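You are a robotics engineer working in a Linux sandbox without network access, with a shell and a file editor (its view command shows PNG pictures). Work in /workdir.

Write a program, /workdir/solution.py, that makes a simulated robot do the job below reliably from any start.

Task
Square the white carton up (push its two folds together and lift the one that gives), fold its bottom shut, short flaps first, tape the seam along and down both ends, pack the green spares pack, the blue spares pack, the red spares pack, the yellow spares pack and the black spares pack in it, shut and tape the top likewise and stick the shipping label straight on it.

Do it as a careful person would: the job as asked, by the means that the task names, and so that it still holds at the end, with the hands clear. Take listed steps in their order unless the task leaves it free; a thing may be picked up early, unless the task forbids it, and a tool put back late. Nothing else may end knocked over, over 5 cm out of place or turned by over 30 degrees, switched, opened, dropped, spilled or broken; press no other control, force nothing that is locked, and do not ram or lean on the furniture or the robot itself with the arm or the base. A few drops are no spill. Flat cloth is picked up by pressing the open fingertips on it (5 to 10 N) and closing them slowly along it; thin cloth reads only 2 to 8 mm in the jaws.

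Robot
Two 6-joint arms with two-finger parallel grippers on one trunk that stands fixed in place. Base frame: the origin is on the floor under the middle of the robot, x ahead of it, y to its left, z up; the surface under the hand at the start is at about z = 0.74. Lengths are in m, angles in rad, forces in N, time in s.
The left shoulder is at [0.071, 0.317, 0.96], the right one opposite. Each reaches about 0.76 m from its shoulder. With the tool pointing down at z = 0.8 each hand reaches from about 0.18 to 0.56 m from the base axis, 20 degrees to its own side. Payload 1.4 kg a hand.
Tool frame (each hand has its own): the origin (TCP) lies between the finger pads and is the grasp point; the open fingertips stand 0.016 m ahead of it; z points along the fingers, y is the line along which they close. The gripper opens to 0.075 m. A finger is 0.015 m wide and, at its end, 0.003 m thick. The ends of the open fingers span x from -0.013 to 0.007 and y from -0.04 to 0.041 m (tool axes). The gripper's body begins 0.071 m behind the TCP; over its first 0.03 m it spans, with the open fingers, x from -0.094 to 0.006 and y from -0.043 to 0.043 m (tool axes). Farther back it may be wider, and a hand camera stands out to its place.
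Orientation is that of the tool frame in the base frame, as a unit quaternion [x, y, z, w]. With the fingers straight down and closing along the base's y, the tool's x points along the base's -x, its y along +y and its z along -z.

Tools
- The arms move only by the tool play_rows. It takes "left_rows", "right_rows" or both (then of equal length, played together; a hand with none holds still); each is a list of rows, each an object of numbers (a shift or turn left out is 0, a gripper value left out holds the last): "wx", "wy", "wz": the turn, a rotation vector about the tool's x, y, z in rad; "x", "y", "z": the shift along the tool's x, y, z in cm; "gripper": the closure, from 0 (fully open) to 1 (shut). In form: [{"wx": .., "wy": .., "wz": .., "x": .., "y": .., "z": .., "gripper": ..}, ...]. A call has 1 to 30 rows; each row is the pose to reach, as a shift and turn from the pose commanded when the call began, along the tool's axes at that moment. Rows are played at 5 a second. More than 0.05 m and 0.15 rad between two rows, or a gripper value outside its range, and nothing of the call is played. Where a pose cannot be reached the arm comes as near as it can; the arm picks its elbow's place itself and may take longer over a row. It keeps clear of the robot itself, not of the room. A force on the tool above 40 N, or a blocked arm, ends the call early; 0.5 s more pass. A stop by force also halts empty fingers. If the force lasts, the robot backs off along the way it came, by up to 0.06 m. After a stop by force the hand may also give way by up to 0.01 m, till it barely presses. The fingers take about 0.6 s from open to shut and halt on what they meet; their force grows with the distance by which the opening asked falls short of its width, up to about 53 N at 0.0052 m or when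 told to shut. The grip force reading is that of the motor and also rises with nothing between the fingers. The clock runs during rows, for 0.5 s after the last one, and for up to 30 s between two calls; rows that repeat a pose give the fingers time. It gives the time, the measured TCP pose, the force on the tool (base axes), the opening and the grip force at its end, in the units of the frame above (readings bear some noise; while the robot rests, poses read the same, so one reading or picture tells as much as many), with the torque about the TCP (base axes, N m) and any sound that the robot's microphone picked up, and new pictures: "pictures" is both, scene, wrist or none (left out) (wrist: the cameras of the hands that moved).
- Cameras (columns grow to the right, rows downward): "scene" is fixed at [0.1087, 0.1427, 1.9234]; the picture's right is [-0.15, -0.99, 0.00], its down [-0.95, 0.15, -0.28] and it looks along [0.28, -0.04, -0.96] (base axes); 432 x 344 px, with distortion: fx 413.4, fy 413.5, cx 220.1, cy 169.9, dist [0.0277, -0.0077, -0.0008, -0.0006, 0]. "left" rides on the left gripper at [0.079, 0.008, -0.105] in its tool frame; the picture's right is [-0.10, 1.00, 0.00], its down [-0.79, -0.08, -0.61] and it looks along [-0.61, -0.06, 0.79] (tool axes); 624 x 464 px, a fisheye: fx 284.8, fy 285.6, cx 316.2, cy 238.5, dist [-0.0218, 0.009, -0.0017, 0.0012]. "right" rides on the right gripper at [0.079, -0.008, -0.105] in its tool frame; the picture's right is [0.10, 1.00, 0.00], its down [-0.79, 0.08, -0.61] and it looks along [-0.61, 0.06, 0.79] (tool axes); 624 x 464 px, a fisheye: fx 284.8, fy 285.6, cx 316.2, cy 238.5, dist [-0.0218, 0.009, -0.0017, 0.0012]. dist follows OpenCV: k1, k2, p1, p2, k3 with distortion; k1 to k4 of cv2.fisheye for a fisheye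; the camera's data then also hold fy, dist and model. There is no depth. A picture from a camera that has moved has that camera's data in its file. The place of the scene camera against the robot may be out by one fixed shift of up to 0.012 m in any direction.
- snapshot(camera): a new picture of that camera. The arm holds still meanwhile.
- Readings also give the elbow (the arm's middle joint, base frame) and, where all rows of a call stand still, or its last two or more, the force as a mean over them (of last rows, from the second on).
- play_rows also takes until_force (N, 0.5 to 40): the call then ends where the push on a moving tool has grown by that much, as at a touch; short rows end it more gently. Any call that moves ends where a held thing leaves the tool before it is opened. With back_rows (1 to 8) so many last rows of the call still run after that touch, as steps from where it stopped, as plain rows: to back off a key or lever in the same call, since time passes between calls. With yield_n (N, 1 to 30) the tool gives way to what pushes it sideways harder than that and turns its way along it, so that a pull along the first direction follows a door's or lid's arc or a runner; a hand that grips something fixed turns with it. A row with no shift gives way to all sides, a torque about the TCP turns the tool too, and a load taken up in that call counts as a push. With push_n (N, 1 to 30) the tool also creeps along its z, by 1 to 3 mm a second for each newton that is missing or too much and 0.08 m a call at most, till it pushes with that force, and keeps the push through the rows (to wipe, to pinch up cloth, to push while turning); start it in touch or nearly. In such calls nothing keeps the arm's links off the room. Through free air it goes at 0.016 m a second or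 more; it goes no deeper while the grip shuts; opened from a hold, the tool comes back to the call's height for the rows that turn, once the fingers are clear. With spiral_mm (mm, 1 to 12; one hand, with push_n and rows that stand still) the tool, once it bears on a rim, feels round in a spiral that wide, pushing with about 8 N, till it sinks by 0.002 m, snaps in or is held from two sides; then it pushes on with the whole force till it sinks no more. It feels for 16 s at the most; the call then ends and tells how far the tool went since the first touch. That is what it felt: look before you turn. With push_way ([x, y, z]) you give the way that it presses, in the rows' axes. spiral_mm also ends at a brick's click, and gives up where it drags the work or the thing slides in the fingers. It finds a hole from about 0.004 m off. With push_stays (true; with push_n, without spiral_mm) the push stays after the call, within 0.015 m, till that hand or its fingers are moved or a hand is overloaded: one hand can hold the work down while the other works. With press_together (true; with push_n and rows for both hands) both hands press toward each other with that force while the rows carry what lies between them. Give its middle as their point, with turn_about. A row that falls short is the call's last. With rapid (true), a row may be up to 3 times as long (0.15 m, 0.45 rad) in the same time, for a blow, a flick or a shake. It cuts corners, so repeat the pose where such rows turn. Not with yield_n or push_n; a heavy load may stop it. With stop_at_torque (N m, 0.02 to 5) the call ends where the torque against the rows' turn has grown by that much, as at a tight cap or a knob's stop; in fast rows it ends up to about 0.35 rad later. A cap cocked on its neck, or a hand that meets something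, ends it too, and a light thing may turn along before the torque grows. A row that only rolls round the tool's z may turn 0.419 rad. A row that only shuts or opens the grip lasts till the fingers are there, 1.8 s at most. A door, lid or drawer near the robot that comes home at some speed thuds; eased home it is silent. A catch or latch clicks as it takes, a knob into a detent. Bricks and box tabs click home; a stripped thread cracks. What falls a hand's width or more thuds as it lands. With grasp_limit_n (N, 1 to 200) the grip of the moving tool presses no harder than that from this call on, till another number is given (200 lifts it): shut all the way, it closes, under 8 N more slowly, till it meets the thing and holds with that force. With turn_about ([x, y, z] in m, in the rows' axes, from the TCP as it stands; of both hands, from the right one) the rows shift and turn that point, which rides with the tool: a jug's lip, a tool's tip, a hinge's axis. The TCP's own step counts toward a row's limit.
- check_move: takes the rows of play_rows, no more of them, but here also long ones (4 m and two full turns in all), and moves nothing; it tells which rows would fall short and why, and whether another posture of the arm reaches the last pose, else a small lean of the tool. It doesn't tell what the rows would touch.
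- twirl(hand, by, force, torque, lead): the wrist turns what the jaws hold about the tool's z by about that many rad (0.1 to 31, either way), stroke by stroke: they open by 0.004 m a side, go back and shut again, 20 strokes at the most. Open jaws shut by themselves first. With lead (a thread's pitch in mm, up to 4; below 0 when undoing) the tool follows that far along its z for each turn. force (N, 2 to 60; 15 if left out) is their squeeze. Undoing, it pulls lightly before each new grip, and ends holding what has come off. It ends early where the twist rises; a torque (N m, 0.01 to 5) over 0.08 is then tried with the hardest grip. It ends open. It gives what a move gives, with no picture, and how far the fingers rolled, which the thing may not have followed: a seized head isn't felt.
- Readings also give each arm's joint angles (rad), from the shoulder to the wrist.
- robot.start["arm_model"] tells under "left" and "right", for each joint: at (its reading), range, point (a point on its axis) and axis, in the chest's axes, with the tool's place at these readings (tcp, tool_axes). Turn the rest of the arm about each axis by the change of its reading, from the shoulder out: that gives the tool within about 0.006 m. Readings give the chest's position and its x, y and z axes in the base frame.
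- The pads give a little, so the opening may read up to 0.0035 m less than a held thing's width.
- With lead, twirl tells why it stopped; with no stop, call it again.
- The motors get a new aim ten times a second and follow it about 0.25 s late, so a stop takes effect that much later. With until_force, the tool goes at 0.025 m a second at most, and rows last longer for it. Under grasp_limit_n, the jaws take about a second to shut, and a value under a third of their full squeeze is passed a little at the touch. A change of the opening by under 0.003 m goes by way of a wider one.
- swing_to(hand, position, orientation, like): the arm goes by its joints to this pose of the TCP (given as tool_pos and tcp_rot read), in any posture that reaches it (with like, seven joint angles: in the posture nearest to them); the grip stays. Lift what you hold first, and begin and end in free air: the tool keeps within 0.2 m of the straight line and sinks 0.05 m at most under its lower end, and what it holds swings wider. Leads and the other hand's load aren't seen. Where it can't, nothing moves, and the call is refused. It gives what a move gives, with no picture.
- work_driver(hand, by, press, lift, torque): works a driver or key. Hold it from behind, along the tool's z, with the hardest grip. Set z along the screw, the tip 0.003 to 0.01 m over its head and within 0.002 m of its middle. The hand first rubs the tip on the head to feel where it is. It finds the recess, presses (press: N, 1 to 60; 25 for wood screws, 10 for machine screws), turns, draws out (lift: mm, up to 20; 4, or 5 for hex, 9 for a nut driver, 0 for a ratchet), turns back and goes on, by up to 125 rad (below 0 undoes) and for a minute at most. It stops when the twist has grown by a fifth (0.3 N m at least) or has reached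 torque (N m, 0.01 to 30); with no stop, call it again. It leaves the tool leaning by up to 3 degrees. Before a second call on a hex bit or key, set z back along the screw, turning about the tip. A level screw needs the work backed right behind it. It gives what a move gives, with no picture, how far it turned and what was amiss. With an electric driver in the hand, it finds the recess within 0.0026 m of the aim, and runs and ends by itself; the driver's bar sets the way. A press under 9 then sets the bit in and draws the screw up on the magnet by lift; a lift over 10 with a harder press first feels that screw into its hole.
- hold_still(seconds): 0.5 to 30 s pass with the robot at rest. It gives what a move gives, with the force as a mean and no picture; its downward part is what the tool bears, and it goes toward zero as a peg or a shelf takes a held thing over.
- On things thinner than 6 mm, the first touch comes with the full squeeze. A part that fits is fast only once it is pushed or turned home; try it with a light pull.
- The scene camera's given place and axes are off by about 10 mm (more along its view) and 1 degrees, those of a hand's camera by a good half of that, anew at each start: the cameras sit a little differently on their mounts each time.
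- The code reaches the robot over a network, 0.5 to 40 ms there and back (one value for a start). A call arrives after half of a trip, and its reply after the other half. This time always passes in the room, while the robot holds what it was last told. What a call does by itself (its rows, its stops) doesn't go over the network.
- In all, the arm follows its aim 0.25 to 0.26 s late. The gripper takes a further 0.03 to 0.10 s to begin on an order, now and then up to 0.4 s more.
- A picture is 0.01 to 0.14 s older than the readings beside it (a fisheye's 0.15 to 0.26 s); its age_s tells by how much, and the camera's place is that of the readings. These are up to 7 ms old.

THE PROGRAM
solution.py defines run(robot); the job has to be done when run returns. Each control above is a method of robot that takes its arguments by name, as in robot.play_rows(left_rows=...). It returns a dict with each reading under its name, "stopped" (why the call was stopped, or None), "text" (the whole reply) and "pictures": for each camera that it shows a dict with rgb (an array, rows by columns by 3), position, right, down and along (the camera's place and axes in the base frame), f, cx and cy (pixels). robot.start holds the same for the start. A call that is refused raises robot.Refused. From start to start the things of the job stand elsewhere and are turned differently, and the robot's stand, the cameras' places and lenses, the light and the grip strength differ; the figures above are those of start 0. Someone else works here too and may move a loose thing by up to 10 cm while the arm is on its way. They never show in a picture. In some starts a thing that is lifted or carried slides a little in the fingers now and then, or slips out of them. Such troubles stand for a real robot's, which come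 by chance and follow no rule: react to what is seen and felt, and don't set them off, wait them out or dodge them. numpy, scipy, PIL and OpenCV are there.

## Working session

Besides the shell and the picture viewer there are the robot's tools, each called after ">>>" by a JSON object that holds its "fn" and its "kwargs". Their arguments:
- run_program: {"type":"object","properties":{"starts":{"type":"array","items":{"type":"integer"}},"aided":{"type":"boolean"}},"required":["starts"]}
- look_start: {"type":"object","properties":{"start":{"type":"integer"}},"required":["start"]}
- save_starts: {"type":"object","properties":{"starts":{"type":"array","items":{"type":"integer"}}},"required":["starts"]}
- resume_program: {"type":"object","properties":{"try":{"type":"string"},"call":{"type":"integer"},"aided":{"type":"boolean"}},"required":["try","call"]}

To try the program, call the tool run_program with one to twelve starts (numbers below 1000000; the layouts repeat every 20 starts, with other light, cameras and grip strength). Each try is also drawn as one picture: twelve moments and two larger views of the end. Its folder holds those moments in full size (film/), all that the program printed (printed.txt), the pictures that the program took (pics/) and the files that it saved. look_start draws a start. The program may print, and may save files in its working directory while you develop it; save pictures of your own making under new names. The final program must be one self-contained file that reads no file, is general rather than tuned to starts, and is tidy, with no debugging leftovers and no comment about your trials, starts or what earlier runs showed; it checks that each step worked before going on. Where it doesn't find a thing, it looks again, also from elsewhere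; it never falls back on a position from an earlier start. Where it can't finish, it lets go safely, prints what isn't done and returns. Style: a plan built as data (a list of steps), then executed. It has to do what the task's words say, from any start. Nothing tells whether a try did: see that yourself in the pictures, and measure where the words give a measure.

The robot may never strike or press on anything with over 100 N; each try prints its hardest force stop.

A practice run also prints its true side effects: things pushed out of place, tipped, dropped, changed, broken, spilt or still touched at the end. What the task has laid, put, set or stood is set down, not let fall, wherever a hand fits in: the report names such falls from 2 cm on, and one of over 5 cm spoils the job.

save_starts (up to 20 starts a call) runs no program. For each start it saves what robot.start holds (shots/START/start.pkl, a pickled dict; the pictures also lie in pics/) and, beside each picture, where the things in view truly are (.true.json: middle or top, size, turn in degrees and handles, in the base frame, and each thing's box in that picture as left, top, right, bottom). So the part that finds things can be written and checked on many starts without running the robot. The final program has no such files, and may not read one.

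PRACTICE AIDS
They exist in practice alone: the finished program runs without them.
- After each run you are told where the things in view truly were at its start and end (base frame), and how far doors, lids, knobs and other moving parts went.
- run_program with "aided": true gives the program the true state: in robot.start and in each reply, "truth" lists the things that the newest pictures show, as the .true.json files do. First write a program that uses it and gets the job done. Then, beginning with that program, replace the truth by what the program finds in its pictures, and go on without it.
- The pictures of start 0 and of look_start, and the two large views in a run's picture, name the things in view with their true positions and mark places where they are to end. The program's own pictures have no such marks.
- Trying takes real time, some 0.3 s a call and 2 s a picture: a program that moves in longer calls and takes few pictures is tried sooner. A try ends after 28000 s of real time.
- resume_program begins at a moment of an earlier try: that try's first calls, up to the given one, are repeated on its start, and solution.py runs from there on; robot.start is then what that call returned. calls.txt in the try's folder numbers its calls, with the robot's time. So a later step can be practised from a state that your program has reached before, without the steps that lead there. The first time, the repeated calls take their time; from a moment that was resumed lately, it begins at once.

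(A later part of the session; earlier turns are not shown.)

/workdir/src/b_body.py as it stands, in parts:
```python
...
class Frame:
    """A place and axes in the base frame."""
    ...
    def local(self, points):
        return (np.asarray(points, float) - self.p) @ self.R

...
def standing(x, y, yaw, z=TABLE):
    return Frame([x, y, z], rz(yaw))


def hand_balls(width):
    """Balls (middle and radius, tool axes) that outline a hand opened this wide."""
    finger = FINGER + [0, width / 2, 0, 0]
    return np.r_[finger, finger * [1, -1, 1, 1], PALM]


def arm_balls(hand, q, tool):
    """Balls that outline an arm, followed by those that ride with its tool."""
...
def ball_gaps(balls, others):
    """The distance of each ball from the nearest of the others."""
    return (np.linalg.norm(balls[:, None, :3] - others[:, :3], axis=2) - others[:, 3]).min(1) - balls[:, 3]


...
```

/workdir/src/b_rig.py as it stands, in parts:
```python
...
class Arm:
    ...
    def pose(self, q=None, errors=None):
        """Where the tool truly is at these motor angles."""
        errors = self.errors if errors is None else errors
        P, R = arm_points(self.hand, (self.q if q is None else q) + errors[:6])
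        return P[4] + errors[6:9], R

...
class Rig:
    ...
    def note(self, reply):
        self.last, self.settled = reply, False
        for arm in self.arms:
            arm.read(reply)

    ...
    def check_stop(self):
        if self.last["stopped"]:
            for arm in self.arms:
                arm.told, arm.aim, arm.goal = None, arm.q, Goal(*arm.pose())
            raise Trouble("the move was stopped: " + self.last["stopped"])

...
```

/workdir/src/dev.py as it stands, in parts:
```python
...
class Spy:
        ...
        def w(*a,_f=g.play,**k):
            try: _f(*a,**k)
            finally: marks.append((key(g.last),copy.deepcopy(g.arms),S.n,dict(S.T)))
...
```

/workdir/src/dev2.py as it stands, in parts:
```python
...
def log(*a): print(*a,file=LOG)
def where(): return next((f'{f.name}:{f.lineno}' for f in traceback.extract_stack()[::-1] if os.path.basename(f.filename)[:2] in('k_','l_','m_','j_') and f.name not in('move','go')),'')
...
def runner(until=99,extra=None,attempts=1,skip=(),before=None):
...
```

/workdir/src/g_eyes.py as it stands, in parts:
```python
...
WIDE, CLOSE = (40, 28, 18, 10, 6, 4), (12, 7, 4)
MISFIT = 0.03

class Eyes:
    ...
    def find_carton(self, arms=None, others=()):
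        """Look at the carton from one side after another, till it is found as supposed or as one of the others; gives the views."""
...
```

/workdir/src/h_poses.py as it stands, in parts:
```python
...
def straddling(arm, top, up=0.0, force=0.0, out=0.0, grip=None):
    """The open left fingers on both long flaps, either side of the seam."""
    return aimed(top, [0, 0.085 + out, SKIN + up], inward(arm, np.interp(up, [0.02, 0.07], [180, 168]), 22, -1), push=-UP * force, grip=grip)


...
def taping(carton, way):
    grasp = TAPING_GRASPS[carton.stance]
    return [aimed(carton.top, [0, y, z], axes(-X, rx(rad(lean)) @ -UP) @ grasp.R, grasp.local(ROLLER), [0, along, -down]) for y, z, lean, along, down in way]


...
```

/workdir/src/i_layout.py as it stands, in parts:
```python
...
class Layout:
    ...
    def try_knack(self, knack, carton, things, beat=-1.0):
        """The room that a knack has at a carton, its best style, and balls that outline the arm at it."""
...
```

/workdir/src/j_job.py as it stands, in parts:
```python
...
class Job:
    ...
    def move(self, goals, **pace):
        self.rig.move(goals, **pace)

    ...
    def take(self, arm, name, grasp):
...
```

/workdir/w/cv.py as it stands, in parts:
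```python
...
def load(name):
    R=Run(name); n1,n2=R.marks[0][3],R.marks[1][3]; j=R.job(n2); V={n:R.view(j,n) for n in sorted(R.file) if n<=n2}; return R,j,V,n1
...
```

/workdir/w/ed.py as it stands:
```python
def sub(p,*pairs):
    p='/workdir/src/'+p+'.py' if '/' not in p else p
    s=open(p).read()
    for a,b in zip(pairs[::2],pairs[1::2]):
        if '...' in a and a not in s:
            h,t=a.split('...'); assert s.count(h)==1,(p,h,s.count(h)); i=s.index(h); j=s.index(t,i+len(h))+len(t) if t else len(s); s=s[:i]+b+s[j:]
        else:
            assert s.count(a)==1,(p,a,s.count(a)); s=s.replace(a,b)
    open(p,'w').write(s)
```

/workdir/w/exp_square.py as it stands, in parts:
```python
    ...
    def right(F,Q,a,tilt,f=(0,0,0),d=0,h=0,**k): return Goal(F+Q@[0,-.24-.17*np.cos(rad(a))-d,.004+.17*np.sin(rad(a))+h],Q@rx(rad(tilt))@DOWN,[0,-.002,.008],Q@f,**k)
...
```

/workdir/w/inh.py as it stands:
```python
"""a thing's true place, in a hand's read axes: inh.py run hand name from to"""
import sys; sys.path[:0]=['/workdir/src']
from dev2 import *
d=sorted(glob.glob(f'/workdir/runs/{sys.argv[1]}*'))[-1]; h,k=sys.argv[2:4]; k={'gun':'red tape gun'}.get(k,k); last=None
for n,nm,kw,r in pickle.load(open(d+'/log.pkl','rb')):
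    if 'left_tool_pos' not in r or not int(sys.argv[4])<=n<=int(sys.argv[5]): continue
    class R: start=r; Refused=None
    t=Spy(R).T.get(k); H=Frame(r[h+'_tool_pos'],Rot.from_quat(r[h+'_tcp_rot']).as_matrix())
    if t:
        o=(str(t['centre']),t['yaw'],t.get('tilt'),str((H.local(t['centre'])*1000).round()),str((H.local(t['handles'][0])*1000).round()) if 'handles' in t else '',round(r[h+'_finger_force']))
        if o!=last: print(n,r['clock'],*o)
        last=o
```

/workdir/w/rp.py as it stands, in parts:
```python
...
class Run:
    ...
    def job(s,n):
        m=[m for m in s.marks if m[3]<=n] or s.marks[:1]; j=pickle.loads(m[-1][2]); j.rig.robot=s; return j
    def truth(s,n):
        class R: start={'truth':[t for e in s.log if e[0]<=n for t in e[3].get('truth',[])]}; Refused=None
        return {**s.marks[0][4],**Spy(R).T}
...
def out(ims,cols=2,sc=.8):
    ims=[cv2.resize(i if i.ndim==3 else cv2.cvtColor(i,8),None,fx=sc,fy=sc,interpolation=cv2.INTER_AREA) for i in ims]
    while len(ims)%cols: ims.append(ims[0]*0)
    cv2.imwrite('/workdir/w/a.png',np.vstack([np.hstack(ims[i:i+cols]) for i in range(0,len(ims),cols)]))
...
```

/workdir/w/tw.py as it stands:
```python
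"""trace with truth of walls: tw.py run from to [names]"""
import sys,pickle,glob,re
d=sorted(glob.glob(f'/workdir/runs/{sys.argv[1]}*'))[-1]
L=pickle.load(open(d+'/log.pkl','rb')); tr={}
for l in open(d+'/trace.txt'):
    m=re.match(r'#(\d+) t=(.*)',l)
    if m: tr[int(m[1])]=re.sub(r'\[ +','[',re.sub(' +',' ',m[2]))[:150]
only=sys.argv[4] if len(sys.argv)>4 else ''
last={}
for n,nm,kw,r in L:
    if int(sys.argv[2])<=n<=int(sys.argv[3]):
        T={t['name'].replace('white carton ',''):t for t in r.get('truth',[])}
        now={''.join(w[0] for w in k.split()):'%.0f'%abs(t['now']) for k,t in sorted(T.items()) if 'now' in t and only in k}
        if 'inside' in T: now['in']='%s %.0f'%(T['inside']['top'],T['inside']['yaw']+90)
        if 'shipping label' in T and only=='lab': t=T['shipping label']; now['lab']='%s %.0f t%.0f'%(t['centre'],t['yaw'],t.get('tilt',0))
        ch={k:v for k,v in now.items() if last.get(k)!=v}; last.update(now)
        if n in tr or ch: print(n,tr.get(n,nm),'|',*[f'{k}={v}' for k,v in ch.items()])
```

```bash
cd /workdir; for r in 084_start35 078 084_start38; do grep -h "tape_seam" runs/$r*/trace.txt | cut -c1-100 | grep "w2[12]" | head -8; echo; done; python w/tw.py 088 214 218 xx | cut -c1-150; cat > w/t.py <<'E'
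from rp import *
R=Run('088'); j=R.job(226)
for n in(215,216,217,225,226):
    r=[e[3] for e in R.log if e[0]==n][0]; j.rig.note(r); T=R.truth(n); G=TAPING_GRASPS['on flaps']; C=standing(*T['inside']['top'][:2],rad(T['inside']['yaw']+90),.926)
    H=Frame(*j.right.pose()); g=T['red tape gun']
    print(n,'roller',C.local(H(G.local(ROLLER))),'handle',C.local(H(G.local([0,0,.029]))),'true',C.local(g['handles'][0]),'centre',C.local(H(G.local([.091,.018,.029]))),'true',C.local(g['centre']))
    if n>220:
        for e in(1,0):
            A,B=[arm_balls(a.hand,a.q+e*a.errors[:6],hand_balls(a.width))+e*np.r_[a.errors[6:9],0] for a in j.arms]; g=ball_gaps(A,B); print(g.min(),g.argmin(),ball_gaps(B,A).argmin())
print(j.layout.try_knack(ANCHOR,j.carton,j.things)[:2]); g=R.truth(212)['red tape gun']; print(g,standing(*g['handles'][0][:2],rad(g['yaw'])).local(g['centre']))
E
python w/t.py
```

```text
#212 t=398 tape_seam:263 R e[-2  1 -3] F[ 0  1 -2] w21.8 m0.54  
#213 t=400 tape_seam:264 R e[-1 -5 -3] F[-1 -6 -2] w21.8 m0.52  
#215 t=408 tape_seam:265 R e[ 4 -2  0] F[ 0 -1  5] w21.8 m0.68 rip 
#219 t=423 tape_seam:268 R e[ 4 12  1] F[-2 -7  4] w21.8 m0.38  
#221 t=431 tape_seam:271 R e[ 4 12  1] F[-1 -6  3] w21.8 m0.38  

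#221 t=400 tape_seam:198 R e[-1  1 -1] F[ 3 -1 -2] w21.7 m0.34  
#222 t=402 tape_seam:199 R e[-3  0 -5] F[ 0 -5 -2] w21.7 m0.31  
#224 t=411 tape_seam:200 R e[ 3 -2  1] F[ 0 -2  5] w21.7 m0.51 rip, rip 
#228 t=425 tape_seam:206 R e[ 8 11  2] F[-2 -5  4] w21.7 m0.38  
#232 t=442 tape_seam:209 R e[-2  3 -1] F[-4 -8 -3] w21.7 m0.33 rip 
#235 t=450 tape_seam:213 R e[1 3 4] F[-2 -6 -5] w21.7 m0.24 snap 
#435 t=850 tape_seam:198 R e[ 0 -1  1] F[-1 -2  0] w21.7 m0.03  
#436 t=852 tape_seam:199 R e[-3 -1 -2] F[ 1 -6 -8] w21.7 m0.03 rip 

#237 t=414 tape_seam:263 R e[0 1 0] F[ 3  0 -3] w22.0 m0.37  
#238 t=416 tape_seam:264 R e[-2  3  0] F[ 2 -5 -3] w22.0 m0.36  
#240 t=424 tape_seam:265 R e[ 2 -2 -1] F[ 1 -1  4] w22.0 m0.56 rip 
#244 t=439 tape_seam:268 R e[ 6 11  2] F[-2 -6  4] w22.0 m0.35  
#247 t=446 tape_seam:271 R e[ 6 10  2] F[ 0 -2  4] w22.0 m0.35  

214 play_rows | in=[0.479, -0.038, 0.921] 7
215 403 tape_seam:267 R e[-1 2 0] F[-1 1 -1] w21.8 m0.34  |
216 405 tape_seam:268 R e[-4 4 -1] F[1 -5 -1] w21.8 m0.31  |
218 413 tape_seam:269 R e[2 -2 0] F[1 -2 5] w21.8 m0.52 rip  |
215 roller [-0.008 -0.173 -0.056] handle [-0.007 -0.244  0.167] true [-0.02  -0.241  0.164] centre [-0.008 -0.246  0.074] true [-0.017 -0.243  0.069]
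216 roller [-0.01  -0.137 -0.057] handle [-0.008 -0.227  0.159] true [-0.019 -0.228  0.156] centre [-0.009 -0.22   0.066] true [-0.017 -0.222  0.061]
217 roller [-0.003 -0.037  0.016] handle [-0.008 -0.145  0.223] true [-0.023 -0.144  0.224] centre [-0.007 -0.13   0.132] true [-0.017 -0.129  0.13 ]
225 roller [0.003 0.09  0.016] handle [-0.004  0.277  0.156] true [-0.013  0.277  0.155] centre [-0.001  0.189  0.127] true [-0.009  0.187  0.126]
0.018180767859038383 7 7
0.01989022291125119 6 10
226 roller [0.001 0.095 0.016] handle [-0.003  0.284  0.154] true [-0.012  0.283  0.152] centre [-0.002  0.196  0.126] true [-0.009  0.191  0.125]
0.020443082715991087 7 7
0.020362518966524683 4 10
(np.float64(0.012373992845161438), ((-0.05, 0.05, 0.002), (30, 15, 0)))
{'name': 'red tape gun', 'centre': [0.309, -0.291, 0.769], 'size': [0.307, 0.125, 0.058], 'yaw': -71.0, 'tilt': 0, 'foot_top_z': [0.74, 0.798], 'handles': [[0.262, -0.209, 0.769]], 'n': 0} [0.093 0.018 0.029]
```

```bash
cd /workdir; ls runs/088_start35/film runs/084_start35/film runs/084_start38/film | tr '\n' ' '; python - <<'E'
import cv2,glob,numpy as np
ims=[]
for r in('084_start35','084_start38','088_start35'):
    im=cv2.imread(f'/workdir/runs/{r}/film.png'); print(im.shape); ims.append(im[-im.shape[0]*2//5:])
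cv2.imwrite('/workdir/w/a.png',cv2.resize(np.vstack(ims[:2]),None,fx=.7,fy=.7,interpolation=cv2.INTER_AREA))
E
```

```text
runs/084_start35/film: 00_0s.png 01_29s.png 02_47s.png 03_73s.png 04_94s.png 05_131s.png 06_154s.png 07_203s.png 08_245s.png 09_309s.png 10_367s.png 11_440s.png  runs/084_start38/film: 00_0s.png 01_26s.png 02_47s.png 03_73s.png 04_104s.png 05_138s.png 06_162s.png 07_208s.png 08_264s.png 09_326s.png 10_385s.png 11_456s.png  runs/088_start35/film: 00_321s.png 01_340s.png 02_340s.png 03_360s.png 04_380s.png 05_380s.png 06_403s.png 07_403s.png 08_429s.png 09_457s.png 10_457s.png 11_471s.png (1000, 1280, 3)
(1000, 1280, 3)
(1000, 1280, 3)
```

View /workdir/w/a.png

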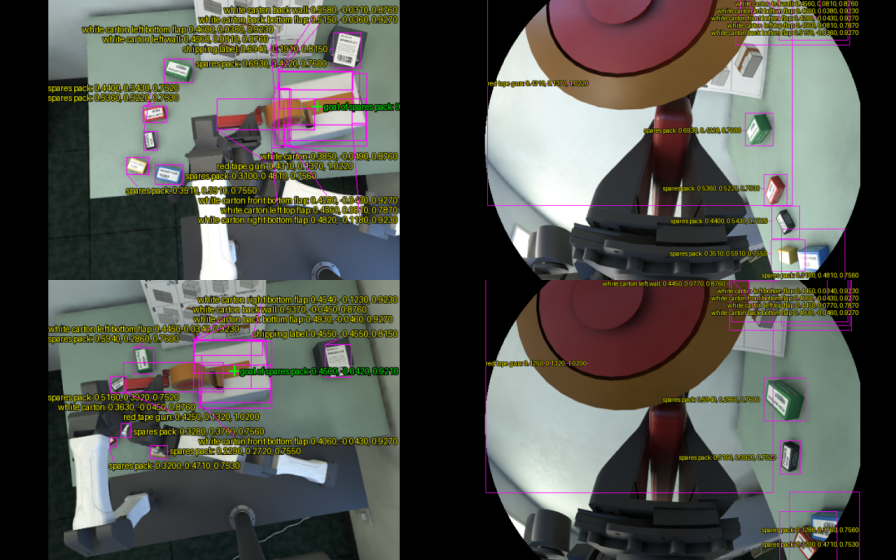

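```bash
cd /workdir; cat > w/t.py <<'E'
from rp import *
for d in sorted(glob.glob('/workdir/runs/*/log.pkl')):
    L=pickle.load(open(d,'rb')); o=[f"{n}:{r['heard']}" for n,nm,kw,r in L if r.get('heard')]
    if o: print(d.split('/')[-2],*o[:14])
print([l for n,nm,kw,r in L if r.get('heard') for l in r['text'].split('\n') if 'rip' in l])
E
python w/t.py | tail -16 | cut -c1-260
```

```text
045_start0 128:rip, rip
046_start0 128:rip 129:rip 132:rip 133:rip 135:rip 136:rip
047_start0 143:rip, rip 144:rip, rip 156:snap
049_start0 142:snap, rip 144:rip
076_start33 224:rip, rip, rip 225:rip, rip 228:rip, rip, rip 233:rip, rip 236:rip 237:snap
077_start33 223:rip, rip, rip 224:rip, rip 227:rip, rip, rip, rip
078_start33 223:rip, rip, rip 224:rip, rip 227:rip, rip, rip 231:rip, rip 232:rip 235:snap 436:rip 437:rip, snap, rip, rip, rip, rip, rip 438:rip 441:rip, rip, rip 445:rip, rip 446:rip, snap, rip 449:snap
079_start33 437:rip 438:rip, snap, rip, rip, rip, rip, rip 439:rip 442:rip, rip, rip 448:rip 459:rip 461:rip 463:snap, rip 464:rip 469:snap
084_start35 214:rip, rip, snap, rip, rip 215:rip 218:rip, rip, rip 224:rip 225:snap
084_start38 239:rip, rip, snap, rip 240:rip 243:rip, rip, rip 250:rip 251:snap
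085_start36 277:thud, thud
088_start35 217:rip, rip, rip 218:rip 222:rip, rip, rip 228:rip 231:rip, snap
['left_gripper_width: 0.0746', 'right_gripper_width: 0.0218', 'heard: rip, rip, rip', 'left_gripper_width: 0.0746', 'right_gripper_width: 0.0218', 'heard: rip', 'left_gripper_width: 0.0', 'right_gripper_width: 0.0218', 'heard: rip, rip, rip', 'left_gripper_wid
```

```bash
cd /workdir; cat > w/t.py <<'E'
from rp import *
R=Run('078'); K=[k for k in sorted(R.file) if 236<k<250 or 449<k<461]; print(K)
K=[K[0],K[1],K[-2],K[-1]]
ims=[cv2.imread(R.file[k])[0:230,150:480] for k in K]; R=Run('088'); ims+=[cv2.imread(R.file[k])[0:230,150:480] for k in sorted(R.file)[-2:]]
out(ims,sc=1.3)
E
python w/t.py; ls runs | sed -n 38,52p | tr '\n' ' '; ls runs/046_start0 runs/049_start0; ls w | tr '\n' ' '
```

```text
[244, 245, 248, 249, 458, 459]
036_start0 037_start0 038_start0 039_start0 040_start0 041_start0 042_start0 043_start0 044_start0 045_start0 046_start0 047_start0 048_start0 049_start0 050_start0 runs/046_start0:
arms.pkl
calls.txt
film
film.png
log.pkl
pics
printed.txt
solution.py

runs/049_start0:
arms.pkl
calls.txt
film
film.png
log.pkl
pics
printed.txt
solution.py
__pycache__ a.png all.png build.py c.py cal.py cal0.pkl cal12.pkl cal19.pkl cal2.py cal3.py cal4.py cal5.py cal7.pkl calb0.pkl calb12.pkl calb19.pkl calb7.pkl common.py cv.py dry.py dry2.py e.py ed.py errors.pkl ex.py exp_label.py exp_long.py exp_square.py exp_turn.py fitcases.py inh.py k.py lay.py layouts.pkl lg.py m.py mkfit.py mklay.py off.py ortho.py pics.py rooms.py rp.py s0.png sag.py show.py slips.py src_old src_old2 sv.py sv2.py t.py t1.py tab.py tp.py tr.py tw.py u.py 
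```

View /workdir/w/a.png

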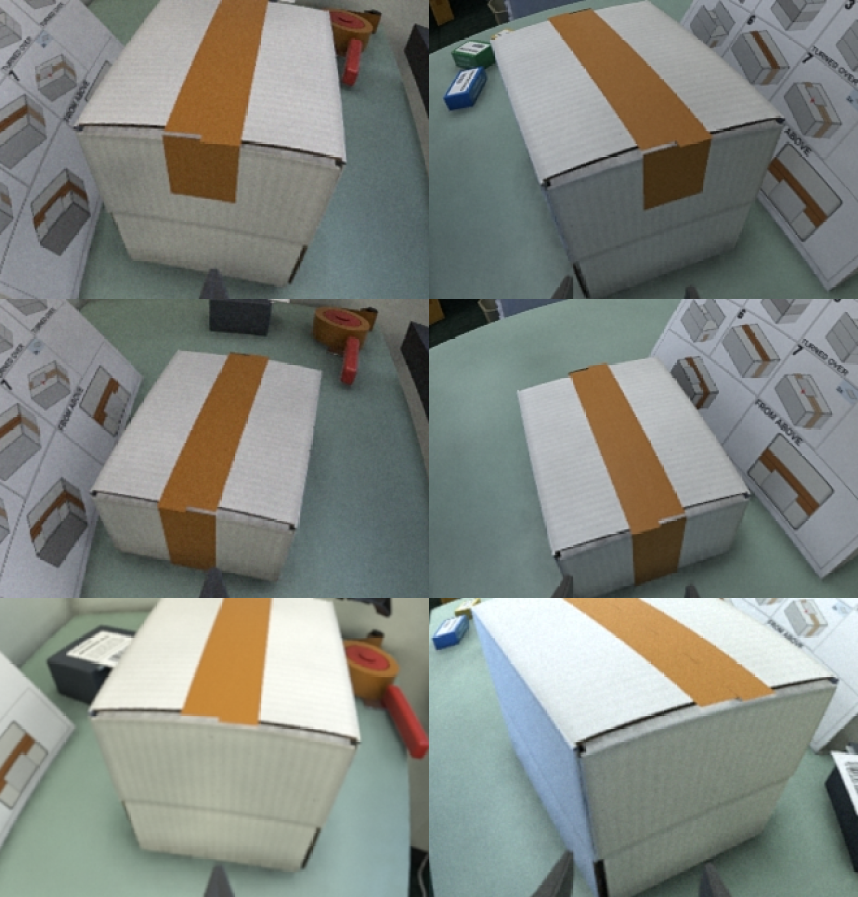

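```bash
cd /workdir; cat > w/e.py <<'E'
from ed import *
sub('b_rig','''        if self.last["stopped"]:
            for arm in self.arms:''','''        why = self.last["stopped"] or "".join(re.findall(r"the arm would meet [^;]*", self.last["text"])[:1])
        if why:
            for arm in self.arms:''','''stopped: " + self.last["stopped"])''','''stopped: " + why)''')
sub('g_eyes','MISFIT = 0.03','MISFIT = 0.025')
E
python w/e.py; cp solution.py w/exp_inhand.py; cat > solution.py <<'E'
import sys; sys.path.insert(0,'/workdir/src')
from dev2 import *
def extra(S,job):
    L,Rr=job.arms; job.eyes.find_carton([Rr]); c=job.carton; top=c.top; G=TAPING_GRASPS[c.stance]
    job.take(Rr,'gun',G); job.go({Rr:taping(c,TAPE_START)[0]},speed=.16,rest=2)
    def mv(*way,speed=.03,rest=0,say=True):
        n=len(S.log); job.move({Rr:taping(c,way),L:[straddling(L,top,0,22).but(push=top.R@[0,-.7*w[3],-22]) for w in way]},speed=speed,rest=rest)
        h=','.join(e[3]['heard'] for e in S.log[n:] if e[3].get('heard')); p=top.local(Rr.where(Rr.goal.point))*1000
        if say or h: print(f'({p[1]:.0f} {p[2]:.0f} F{job.rig.last["right_contact_force"][1]:.0f},{job.rig.last["right_contact_force"][2]:.0f}){h.replace("rip","r").replace(", ","")}',end=' ')
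        return h
    def stick(F,lean=15):
        print('\nF',F,lean,end=': '); mv((-.17,-.056,lean,0,0),say=0); mv((-.14,-.056,lean,0,0),(-.136,-.056,lean,F,0),speed=.04,rest=3)
        return ''.join(mv((-.136,z,lean,F,0)) for z in(-.044,-.032,-.02))
    def away(z,lean,step=.003):
        for y in np.arange(-.136,-.2,-step):
            if 'snap' in mv((y,z,lean,0,0),say=0): return
        for l in range(lean,-31,-8):
            if 'snap' in mv((-.2,z,l,0,0),say=0): print('lean',l); return
        print('NOSNAP')
    for F in(3,4.5,6,7.5):
        if stick(F): away(-.02,15); break
    for lean in(15,30):
        stick(7,lean); mv((-.136,-.008,lean,5,0)); mv((-.136,-.002,lean,2,0)); s=0
        for z in np.arange(0.002,.05,.004):
            if 'snap' in mv((-.136,z,lean,0,0)): s=1; break
        mv((-.17,.04,lean,0,0))
    print(S.T['inside']['top'])
run=runner(until=9,attempts=1,extra=extra)
E
```

```text
(no output)
```

>>> {"fn": "resume_program", "kwargs": {"try": "088_start35", "call": 202, "aided": true}}

```text
start 35: the program ran to its end; ended at 442 s after 51 calls; force stops 0; side effects: ship carton back bottom is still touched; ship carton front bottom is still touched; picture: runs/089_start35/film.png
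truly, at the start (base frame, m): spares pack middle [0.693, 0.422, 0.76], turned 67.0 degrees; white carton inside top [0.367, 0.297, 0.828], turned -91.0 degrees; spares pack middle [0.31, 0.481, 0.756], turned -108.0 degrees; spares pack middle [0.536, 0.522, 0.753], turned 97.0 degrees; spares pack middle [0.351, 0.591, 0.755], turned -114.0 degrees; spares pack middle [0.44, 0.543, 0.752], turned 7.0 degrees; shipping label middle [0.694, -0.191, 0.815], turned -110.0 degrees; white carton left bottom flap middle [0.322, 0.333, 0.749], turned to 0.0 degrees (shut 90.0, open 0.0); white carton back bottom flap middle [0.315, 0.128, 0.752], turned to 0.0 degrees (shut 90.0, open 0.0); white carton front bottom flap middle [0.318, 0.298, 0.742], turned to 0.0 degrees (shut 90.0, open 0.0); white carton left wall middle [0.412, 0.331, 0.749], turned to 2.0 degrees (shut 90.0, open 0.0); white carton back wall middle [0.408, 0.126, 0.752], turned to 178.0 degrees (shut 90.0, open 0.0); white carton left top flap middle [0.502, 0.33, 0.749], turned to 0.0 degrees (shut 90.0, open 0.0); white carton front top flap middle [0.505, 0.294, 0.742], turned to 0.0 degrees (shut 90.0, open 0.0); white carton back top flap middle [0.502, 0.125, 0.752], turned to 0.0 degrees (shut 90.0, open 0.0); red tape gun middle [0.463, -0.156, 0.769], turned 2.0 degrees
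truly, at the end (base frame, m): white carton middle [0.399, -0.047, 0.876], turned -83.0 degrees; spares pack middle [0.693, 0.422, 0.76], turned 67.0 degrees; white carton inside top [0.485, -0.036, 0.92], turned -83.0 degrees; spares pack middle [0.31, 0.481, 0.756], turned -108.0 degrees; spares pack middle [0.536, 0.522, 0.753], turned 97.0 degrees; spares pack middle [0.351, 0.591, 0.755], turned -114.0 degrees; spares pack middle [0.44, 0.543, 0.752], turned 7.0 degrees; shipping label middle [0.694, -0.191, 0.815], turned -110.0 degrees; white carton left bottom flap middle [0.474, 0.039, 0.922], turned to 90.0 degrees (shut 90.0, open 0.0); white carton left wall middle [0.47, 0.082, 0.876], turned to 88.1 degrees (shut 90.0, open 0.0); white carton front bottom flap middle [0.442, -0.041, 0.926], turned to 90.1 degrees (shut 90.0, open 0.0); white carton back bottom flap middle [0.529, -0.036, 0.926], turned to 90.3 degrees (shut 90.0, open 0.0); white carton back wall middle [0.572, -0.03, 0.876], turned to 91.9 degrees (shut 90.0, open 0.0); white carton left top flap middle [0.47, 0.082, 0.786], turned to 0.0 degrees (shut 90.0, open 0.0); white carton right bottom flap middle [0.497, -0.117, 0.923], turned to 90.0 degrees (shut 90.0, open 0.0); white carton front top flap middle [0.393, -0.048, 0.782], turned to -7.6 degrees (shut 90.0, open 0.0)
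truly, parts that move: white carton left bottom flap turns from 90 (shut) to 0 (open) degrees: 0 at the start, 0 to 90.2 on the way, 90 at the end; white carton back bottom flap turns from 90 (shut) to 0 (open) degrees: 0 at the start, -1.5 to 90.3 on the way, 90.3 at the end; white carton front bottom flap turns from 90 (shut) to 0 (open) degrees: 0 at the start, -1.5 to 90.3 on the way, 90.1 at the end; white carton left wall turns from 90 (shut) to 0 (open) degrees: 2 at the start, 2 to 90.2 on the way, 88.1 at the end; white carton back wall turns from 90 (shut) to 0 (open) degrees: 178 at the start, 89.8 to 178 on the way, 91.9 at the end; white carton left top flap turns from 90 (shut) to 0 (open) degrees: 0 at the start, 0 to 0 on the way, 0 at the end; white carton front top flap turns from 90 (shut) to 0 (open) degrees: 0 at the start, -7.6 to 1.3 on the way, -7.6 at the end; white carton back top flap turns from 90 (shut) to 0 (open) degrees: 0 at the start, 0 to 0 on the way, 0 at the end

F 3 15: (-134 -58 F-3,-4) (-134 -39 F-3,-8) (-134 -27 F-3,-7) (-134 -16 F-3,-7) 
F 4.5 15: (-133 -54 F-4,-6) (-134 -41 F-3,-7) (-133 -28 F-4,-7)r (-134 -16 F-2,-7) (-196 -21 F-2,-5)snap lean -17

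F 7 15: 
 ['extra:23', 'stick:12', 'mv:7', 'move:23', 'move:159', 'play:17', 'play:184', 'check_stop:135'] Trouble('the move was stopped: stopped in row 8 (right hand): the held thing left the tool; the commanded pose is now the measured one')
t 442.3 real 67
```

```bash
cd /workdir; python w/inh.py 089 right gun 212 260 | awk 'NR%4==0 || NR>36'; tail -4 runs/089_start35/trace.txt | cut -c1-170; sed -n 1,200p runs/046_start0/printed.txt | cut -c1-170 | head -30;  cat runs/049_start0/solution.py | head -30; cat runs/049_start0/printed.txt | cut -c1-170 | head -20
```

```text
215 403.2 [0.498, -0.28, 0.995] 65.0 96 [ 44. -15. -12.] [-49.   2.  -8.] 60
219 408.5 [0.496, -0.26, 1.017] 68.0 98 [ 45. -18. -12.] [-49.   0.  -8.] 60
223 414.9 [0.496, -0.259, 1.003] 68.0 98 [ 45. -18. -12.] [-49.  -0.  -8.] 60
227 418.4 [0.493, -0.261, 1.029] 69.0 97 [ 45. -14. -13.] [-48.   3.  -8.] 60
231 421.4 [0.495, -0.271, 1.024] 72.0 97 [ 46. -14. -13.] [-48.   3.  -8.] 61
235 424.4 [0.496, -0.285, 1.024] 72.0 97 [ 46. -14. -13.] [-47.   3.  -8.] 60
239 427.3 [0.498, -0.296, 1.028] 71.0 97 [ 45. -14. -12.] [-48.   3.  -8.] 60
243 430.3 [0.499, -0.308, 1.026] 72.0 97 [ 45. -14. -13.] [-48.   3.  -8.] 60
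247 433.3 [0.5, -0.32, 1.024] 73.0 96 [ 46. -14. -13.] [-47.   3.  -8.] 60
248 434.0 [0.501, -0.32, 1.025] 73.0 97 [ 46. -14. -12.] [-47.   3.  -8.] 60
249 435.6 [0.5, -0.305, 1.041] 50.0 98 [ 45. -17. -12.] [-48.   1.  -8.] 60
250 437.1 [0.497, -0.286, 1.046] 2.0 98 [ 45. -17. -12.] [-48.   0.  -8.] 60
251 438.7 [0.495, -0.266, 1.05] -41.0 97 [ 46. -17. -13.] [-48.  -0.  -7.] 60
252 440.2 [0.493, -0.246, 1.048] -61.0 96 [ 46. -18. -12.] [-48.  -1.  -8.] 60
#250 t=437  R e[2 3 4] F[ 2 -1 -6] w21.8 m0.55 L e[-6  8 -8] F[-1  1 27] w74.6 m0.28  
#251 t=439  R e[2 4 4] F[ 0 -1 -6] w21.8 m0.55 L e[-6  8 -8] F[-2  1 26] w74.6 m0.28  
#252 t=440  R e[-1  4 -1] F[-3 -2 -5] w21.8 m0.55 L e[-6  8 -8] F[-2  1 26] w74.6 m0.28 snap 
#253 t=442  R e[0 0 0] F[ 0  0 -2] w0.0 m0.44 L e[0 0 0] F[-2  1 14] w74.6 m0.26 thud stopped in row 8 (right hand): the held thing left the tool; the commanded pose is n
126 near  bbf=90 bw=92 lw=88 roller [   0. -143.  -58.] gam 15 F [ 3.8 -1.3 -4.3] w 0.0218 [0.446, -0.031, 0.921] -74.0 
127 press  bbf=90 bw=92 lw=88 roller [   3. -138.  -55.] gam 14 F [ 3.4 -6.5 -4.8] w 0.0218 [0.446, -0.031, 0.921] -74.0 
  #128 heard rip
128 up  bbf=90 bw=92 lw=88 roller [   5. -139.  -12.] gam 15 F [ 1.3 -3.3 -7.3] w 0.0218 [0.446, -0.031, 0.921] -74.0 
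  #129 heard rip
129 up  bbf=90 bw=92 lw=88 roller [   6. -136.    9.] gam 16 F [ 1.4 -1.1 -5.6] w 0.0218 [0.446, -0.031, 0.921] -74.0 
130 over  bbf=90 bw=92 lw=88 roller [   3. -126.   23.] gam 16 F [ 0.2 -1.5 -7.3] w 0.0218 [0.446, -0.031, 0.921] -74.0 
131 over  bbf=90 bw=92 lw=88 roller [   1. -108.   18.] gam 16 F [ 4.6 -0.6 -2.9] w 0.0218 [0.446, -0.031, 0.921] -74.0 
  #132 heard rip
132 land  bbf=90 bw=92 lw=88 roller [   2. -108.   14.] gam 16 F [-2.  -1.1  3.9] w 0.0218 [0.446, -0.031, 0.921] -74.0 
  #133 heard rip
133 top  bbf=90 bw=92 lw=88 roller [  3. -59.  14.] gam 16 F [-3.  -0.9  0.5] w 0.0218 [0.446, -0.031, 0.921] -74.0 
  #135 heard rip
135 top  bbf=90 bw=92 lw=88 roller [ 5. -1. 14.] gam 25 F [-0.2 -1.6  3.6] w 0.0218 [0.446, -0.031, 0.921] -74.0 
  #136 heard rip
136 top  bbf=90 bw=92 lw=88 roller [ 3. 27. 13.] gam 32 F [-0.5 -1.3  4. ] w 0.0218 [0.446, -0.031, 0.921] -74.0 
    red tape gun {'centre': [0.474, -0.113, 1.034], 'yaw': 104.0, 'tilt': 90} 
139 L up  bbf=90 bw=92 lw=88 roller [ 3. 29. 14.] gam 32 F [ 0.9 -0.9  2.3] w 0.0218 [0.443, -0.032, 0.921] -74.0 
142 L off  bbf=90 lw=88 rw=88 roller [ 3. 29. 14.] gam 32 F [ 0.8 -1.6  2.2] w 0.0218 [0.443, -0.032, 0.921] -74.0 
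real 45
import sys; sys.path.insert(0,'/workdir/w')
from tp import *
@session
def run(S,g):
    L,R=g.arms; B=Box(S,g); gun,rep=B.gun,B.rep
    y=-.06
    for f in (1,1.5,2,2.5,3):
        g.move({R:gun(y,.014,15,-f*UP)},speed=.03); y+=.016
        g.move({R:gun(y,.014,15,-f*UP)},speed=.03); rep(f'f={f}')
    for gam in (35,42,47,52,57,62,68,75):
        g.move({R:gun(y,.014,gam,-4*UP)},speed=.05); rep(f'tilt {gam}')
        if 'snap' in g.last.get('heard',''): break
    g.snap('left')
    for h in (.02,.03,.04,.06):
        g.move({R:gun(y,h,gam)},speed=.03); rep(f'lift {h}')
    g.snap('left','scene')
135 f=1  bbf=90 bw=92 lw=88 roller [  2. -41.  16.] gam 16 F [-1.3 -0.1 -2.7] w 0.0218 [0.446, -0.031, 0.921] -74.0 
137 f=1.5  bbf=90 bw=92 lw=88 roller [  1. -24.  17.] gam 16 F [-3.4 -0.9 -3.9] w 0.0218 [0.446, -0.031, 0.921] -74.0 
139 f=2  bbf=90 bw=92 lw=88 roller [ 3. -9. 17.] gam 16 F [-3.7 -1.3 -5.1] w 0.0218 [0.446, -0.031, 0.921] -74.0 
141 f=2.5  bbf=90 bw=92 lw=88 roller [ 2.  6. 16.] gam 16 F [-3.4 -2.1 -4. ] w 0.0218 [0.446, -0.031, 0.921] -74.0 
  #142 heard snap, rip
143 f=3  bbf=90 bw=92 lw=88 roller [ 3. 23. 17.] gam 16 F [-3.9 -2.7 -3.6] w 0.0218 [0.446, -0.031, 0.921] -74.0 
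  #144 heard rip
144 tilt 35  bbf=90 bw=92 lw=88 roller [ 2. 19. 13.] gam 35 F [-0.7 -0.6  3.7] w 0.0218 [0.446, -0.031, 0.921] -74.0 
145 tilt 42  bbf=90 bw=92 lw=88 roller [ 2. 17. 14.] gam 41 F [-0.2  0.3  3.4] w 0.0218 [0.446, -0.031, 0.921] -74.0 
146 tilt 47  bbf=90 bw=92 lw=88 roller [ 6. 16. 22.] gam 45 F [-1.8 -0.8  6.5] w 0.0218 [0.448, -0.03, 0.921] -74.0 
147 tilt 52  bbf=90 bw=92 lw=88 roller [10. 15. 32.] gam 51 F [-4.5 -0.4  9.1] w 0.0218 [0.449, -0.03, 0.921] -74.0 
148 tilt 57  bbf=90 bw=92 lw=88 roller [14. 14. 43.] gam 56 F [-3.5 -2.8 10.5] w 0.0218 [0.449, -0.03, 0.921] -74.0 
149 tilt 62  bbf=90 bw=92 lw=88 roller [19. 10. 53.] gam 62 F [-2.5 -3.7 11.4] w 0.0218 [0.45, -0.03, 0.921] -74.0 
150 tilt 68  bbf=90 bw=92 lw=88 roller [21.  6. 63.] gam 68 F [-2.  -4.2 13.5] w 0.0218 [0.451, -0.03, 0.92] -74.0 
151 tilt 75  bbf=90 bw=92 lw=88 roller [28. -5. 75.] gam 78 F [ -4.3 -11.3  24.4] w 0.022 [0.452, -0.029, 0.92] -74.0 
153 lift 0.02  bbf=90 bw=92 lw=88 roller [27. -4. 88.] gam 78 F [ 0.2 -8.6  6.3] w 0.0218 [0.45, -0.029, 0.92] -74.0 
154 lift 0.03  bbf=90 bw=92 lw=88 roller [26. -2. 87.] gam 77 F [ 2.6 -7.2  2.7] w 0.0218 [0.447, -0.03, 0.921] -74.0 
155 lift 0.04  bbf=90 bw=92 lw=88 roller [24.  2. 87.] gam 76 F [ 2.9 -5.   0.9] w 0.0218 [0.446, -0.031, 0.921] -74.0 
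156 lift 0.06  bbf=90 bw=92 lw=88 roller [ 9. 15. 86.] gam 76 F [ 1.  -2.2 -3.5] w 0.0218 [0.446, -0.031, 0.921] -74.0 
real 24
```

```bash
cd /workdir; cat w/slips.py; python - <<'E'
import cv2,glob,numpy as np
im=cv2.imread(f'/workdir/runs/089_start35/film.png')
cv2.imwrite('/workdir/w/a.png',cv2.resize(im[-660:],None,fx=.8,fy=.8,interpolation=cv2.INTER_AREA))
E
python w/inh.py 089 right gun 252 260; grep -n "left the tool" -B3 runs/084_start37/trace.txt | cut -c1-150; python w/inh.py 084_start37 left yellow 85 140
```

```text
"""moves of things with no hand near, and drift in the hand: slips.py run"""
import sys; sys.path[:0]=['/workdir/src']
from dev2 import *
for d in [d for a in sys.argv[1:] for d in sorted(glob.glob(f'/workdir/runs/{a}*'))]:
  last={}; held={}; print(d[14:],end=': ')
  for n,nm,kw,r in pickle.load(open(d+'/log.pkl','rb')):
    if 'left_tool_pos' not in r: continue
    class R: start=r; Refused=None
    H={h:Frame(r[h+'_tool_pos'],Rot.from_quat(r[h+'_tcp_rot']).as_matrix()) for h in SIDE}
    if set((r.get('heard') or 'rip').split(', '))-{'rip','snap'}: print(f'[#{n} {r["heard"]}]',end=' ')
    if r['stopped']: print(f'[#{n} {r["stopped"][:50]}]',end=' ')
    for k,t in Spy(R).T.items():
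        if k not in(*PACKS,'red tape gun','inside','label feeder','carton leaflet'): continue
        p=np.array(t.get('centre',t.get('top'))); h=min(H,key=lambda h:np.linalg.norm(H[h].p-p)); dist=np.linalg.norm(H[h].p-p)
        grip=r[h+'_finger_force']>20 and r[h+'_gripper_width']>.015 and dist<(.05 if k in PACKS else .08) and k!='inside'
        if grip:
            l=H[h].local(p)
            if k in held and np.linalg.norm(l-held[k])>(.008 if k in PACKS else .013): print(f'[#{n} {k} slid {((l-held[k])*1000).round()} tilt {t.get("tilt")}]',end=' '); held[k]=l
            held.setdefault(k,l)
        else:
            if k in last and k not in held and np.linalg.norm(p-last[k][0])>.012 and (k!='inside' or min(dist,last[k][1])>.19): print(f'[#{last[k][2]}-{n} {k} moved {((p-last[k][0])*1000).round()}]',end=' ')
            held.pop(k,0)
        last[k]=p,dist,n
  print()
252 440.2 [0.493, -0.246, 1.048] -61.0 96 [ 46. -18. -12.] [-48.  -1.  -8.] 60
76-#101 t=153 take:59 L e[-2  0 -1] F[ 1 -1  1] w64.1 m0.51  
77-#102 t=154 take:60 L e[-1  0 -2] F[-3  0  2] w39.8 m0.51  
78-#103 t=155 take:65 L e[ 0 -2 -2] F[ 0  0 -4] w39.8 m0.51  
79:#104 t=157 put:77 L e[0 0 0] F[-1 -1  1] w0.0 m0.29  stopped in row 7 (left hand): the held thing left the tool; the commanded pose is now the meas
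80:TROUBLE the move was stopped: stopped in row 7 (left hand): the held thing left the tool; the commanded pose is now the measured one
--
92-#119 t=188 take:59 L e[-3 -1  1] F[0 0 2] w63.8 m0.73  
93-#120 t=189 take:60 L e[-1 -2  0] F[-4 -1  1] w39.8 m0.73  
94-#121 t=191 take:65 L e[ 1 -1 -1] F[-1  0 -5] w39.8 m0.69  
95:#122 t=194 put:77 L e[0 0 0] F[2 2 0] w0.0 m0.59  stopped in row 11 (left hand): the held thing left the tool; the commanded pose is now the measur
85 123.3 [0.471, 0.262, 0.755] 79.0 0 [-189.  112.  229.]  0
87 132.0 [0.471, 0.262, 0.755] 79.0 0 [-168.  -75.   88.]  0
88 133.1 [0.471, 0.262, 0.755] 79.0 0 [-162.  -78.   88.]  0
90 134.9 [0.471, 0.262, 0.755] 79.0 0 [-160.  -84.   10.]  0
91 136.5 [0.471, 0.262, 0.755] 79.0 0 [-159.  -84.   10.]  59
92 137.7 [0.471, 0.262, 0.755] 79.0 0 [-156.  -82.   48.]  59
93 140.4 [0.471, 0.262, 0.755] 79.0 0 [  85. -170.   50.]  58
94 141.8 [0.471, 0.262, 0.755] 79.0 0 [  90. -167.   14.]  59
95 142.5 [0.471, 0.262, 0.755] 79.0 0 [  91. -165.   14.]  0
96 143.9 [0.471, 0.262, 0.755] 79.0 0 [  89. -162.   92.]  0
97 148.3 [0.471, 0.262, 0.755] 79.0 0 [-70.  26.  92.]  0
98 150.1 [0.471, 0.262, 0.755] 79.0 0 [18.  4. 85.]  0
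99 151.1 [0.471, 0.262, 0.755] 79.0 0 [18.  5. 85.]  0
101 152.9 [0.471, 0.262, 0.755] 79.0 0 [12.  2.  9.]  0
102 153.9 [0.471, 0.262, 0.755] 79.0 0 [12.  1.  8.]  59
103 155.0 [0.471, 0.261, 0.788] 79.0 0 [13.  0. 10.]  59
104 157.1 [0.448, 0.3, 0.755] 82.0 0 [-91.  57.  46.]  40
105 157.9 [0.448, 0.3, 0.755] 82.0 0 [-91.  56.  47.]  40
107 160.4 [0.448, 0.3, 0.755] 82.0 0 [-138.  116.  234.]  40
108 166.9 [0.448, 0.3, 0.755] 82.0 0 [102. -62.  92.]  0
109 168.0 [0.448, 0.3, 0.755] 82.0 0 [104. -57.  91.]  0
111 172.6 [0.448, 0.3, 0.755] 82.0 0 [-153.    8.   91.]  0
112 174.8 [0.448, 0.3, 0.755] 82.0 0 [-90.  99. 126.]  0
113 175.8 [0.448, 0.3, 0.755] 82.0 0 [-91.  99. 126.]  0
115 178.6 [0.448, 0.3, 0.755] 82.0 0 [-138.  111.  233.]  0
116 185.1 [0.448, 0.3, 0.755] 82.0 0 [-6. -5. 88.]  0
117 186.1 [0.448, 0.3, 0.755] 82.0 0 [-5. -2. 88.]  0
119 188.0 [0.448, 0.3, 0.755] 82.0 0 [-2. -2. 13.]  0
120 189.4 [0.448, 0.3, 0.755] 82.0 0 [-2. -0. 13.]  58
121 190.6 [0.449, 0.301, 0.788] 83.0 0 [-2.  1. 14.]  60
122 193.7 [0.439, 0.366, 0.755] 30.0 0 [ -6. -52.  52.]  45
```

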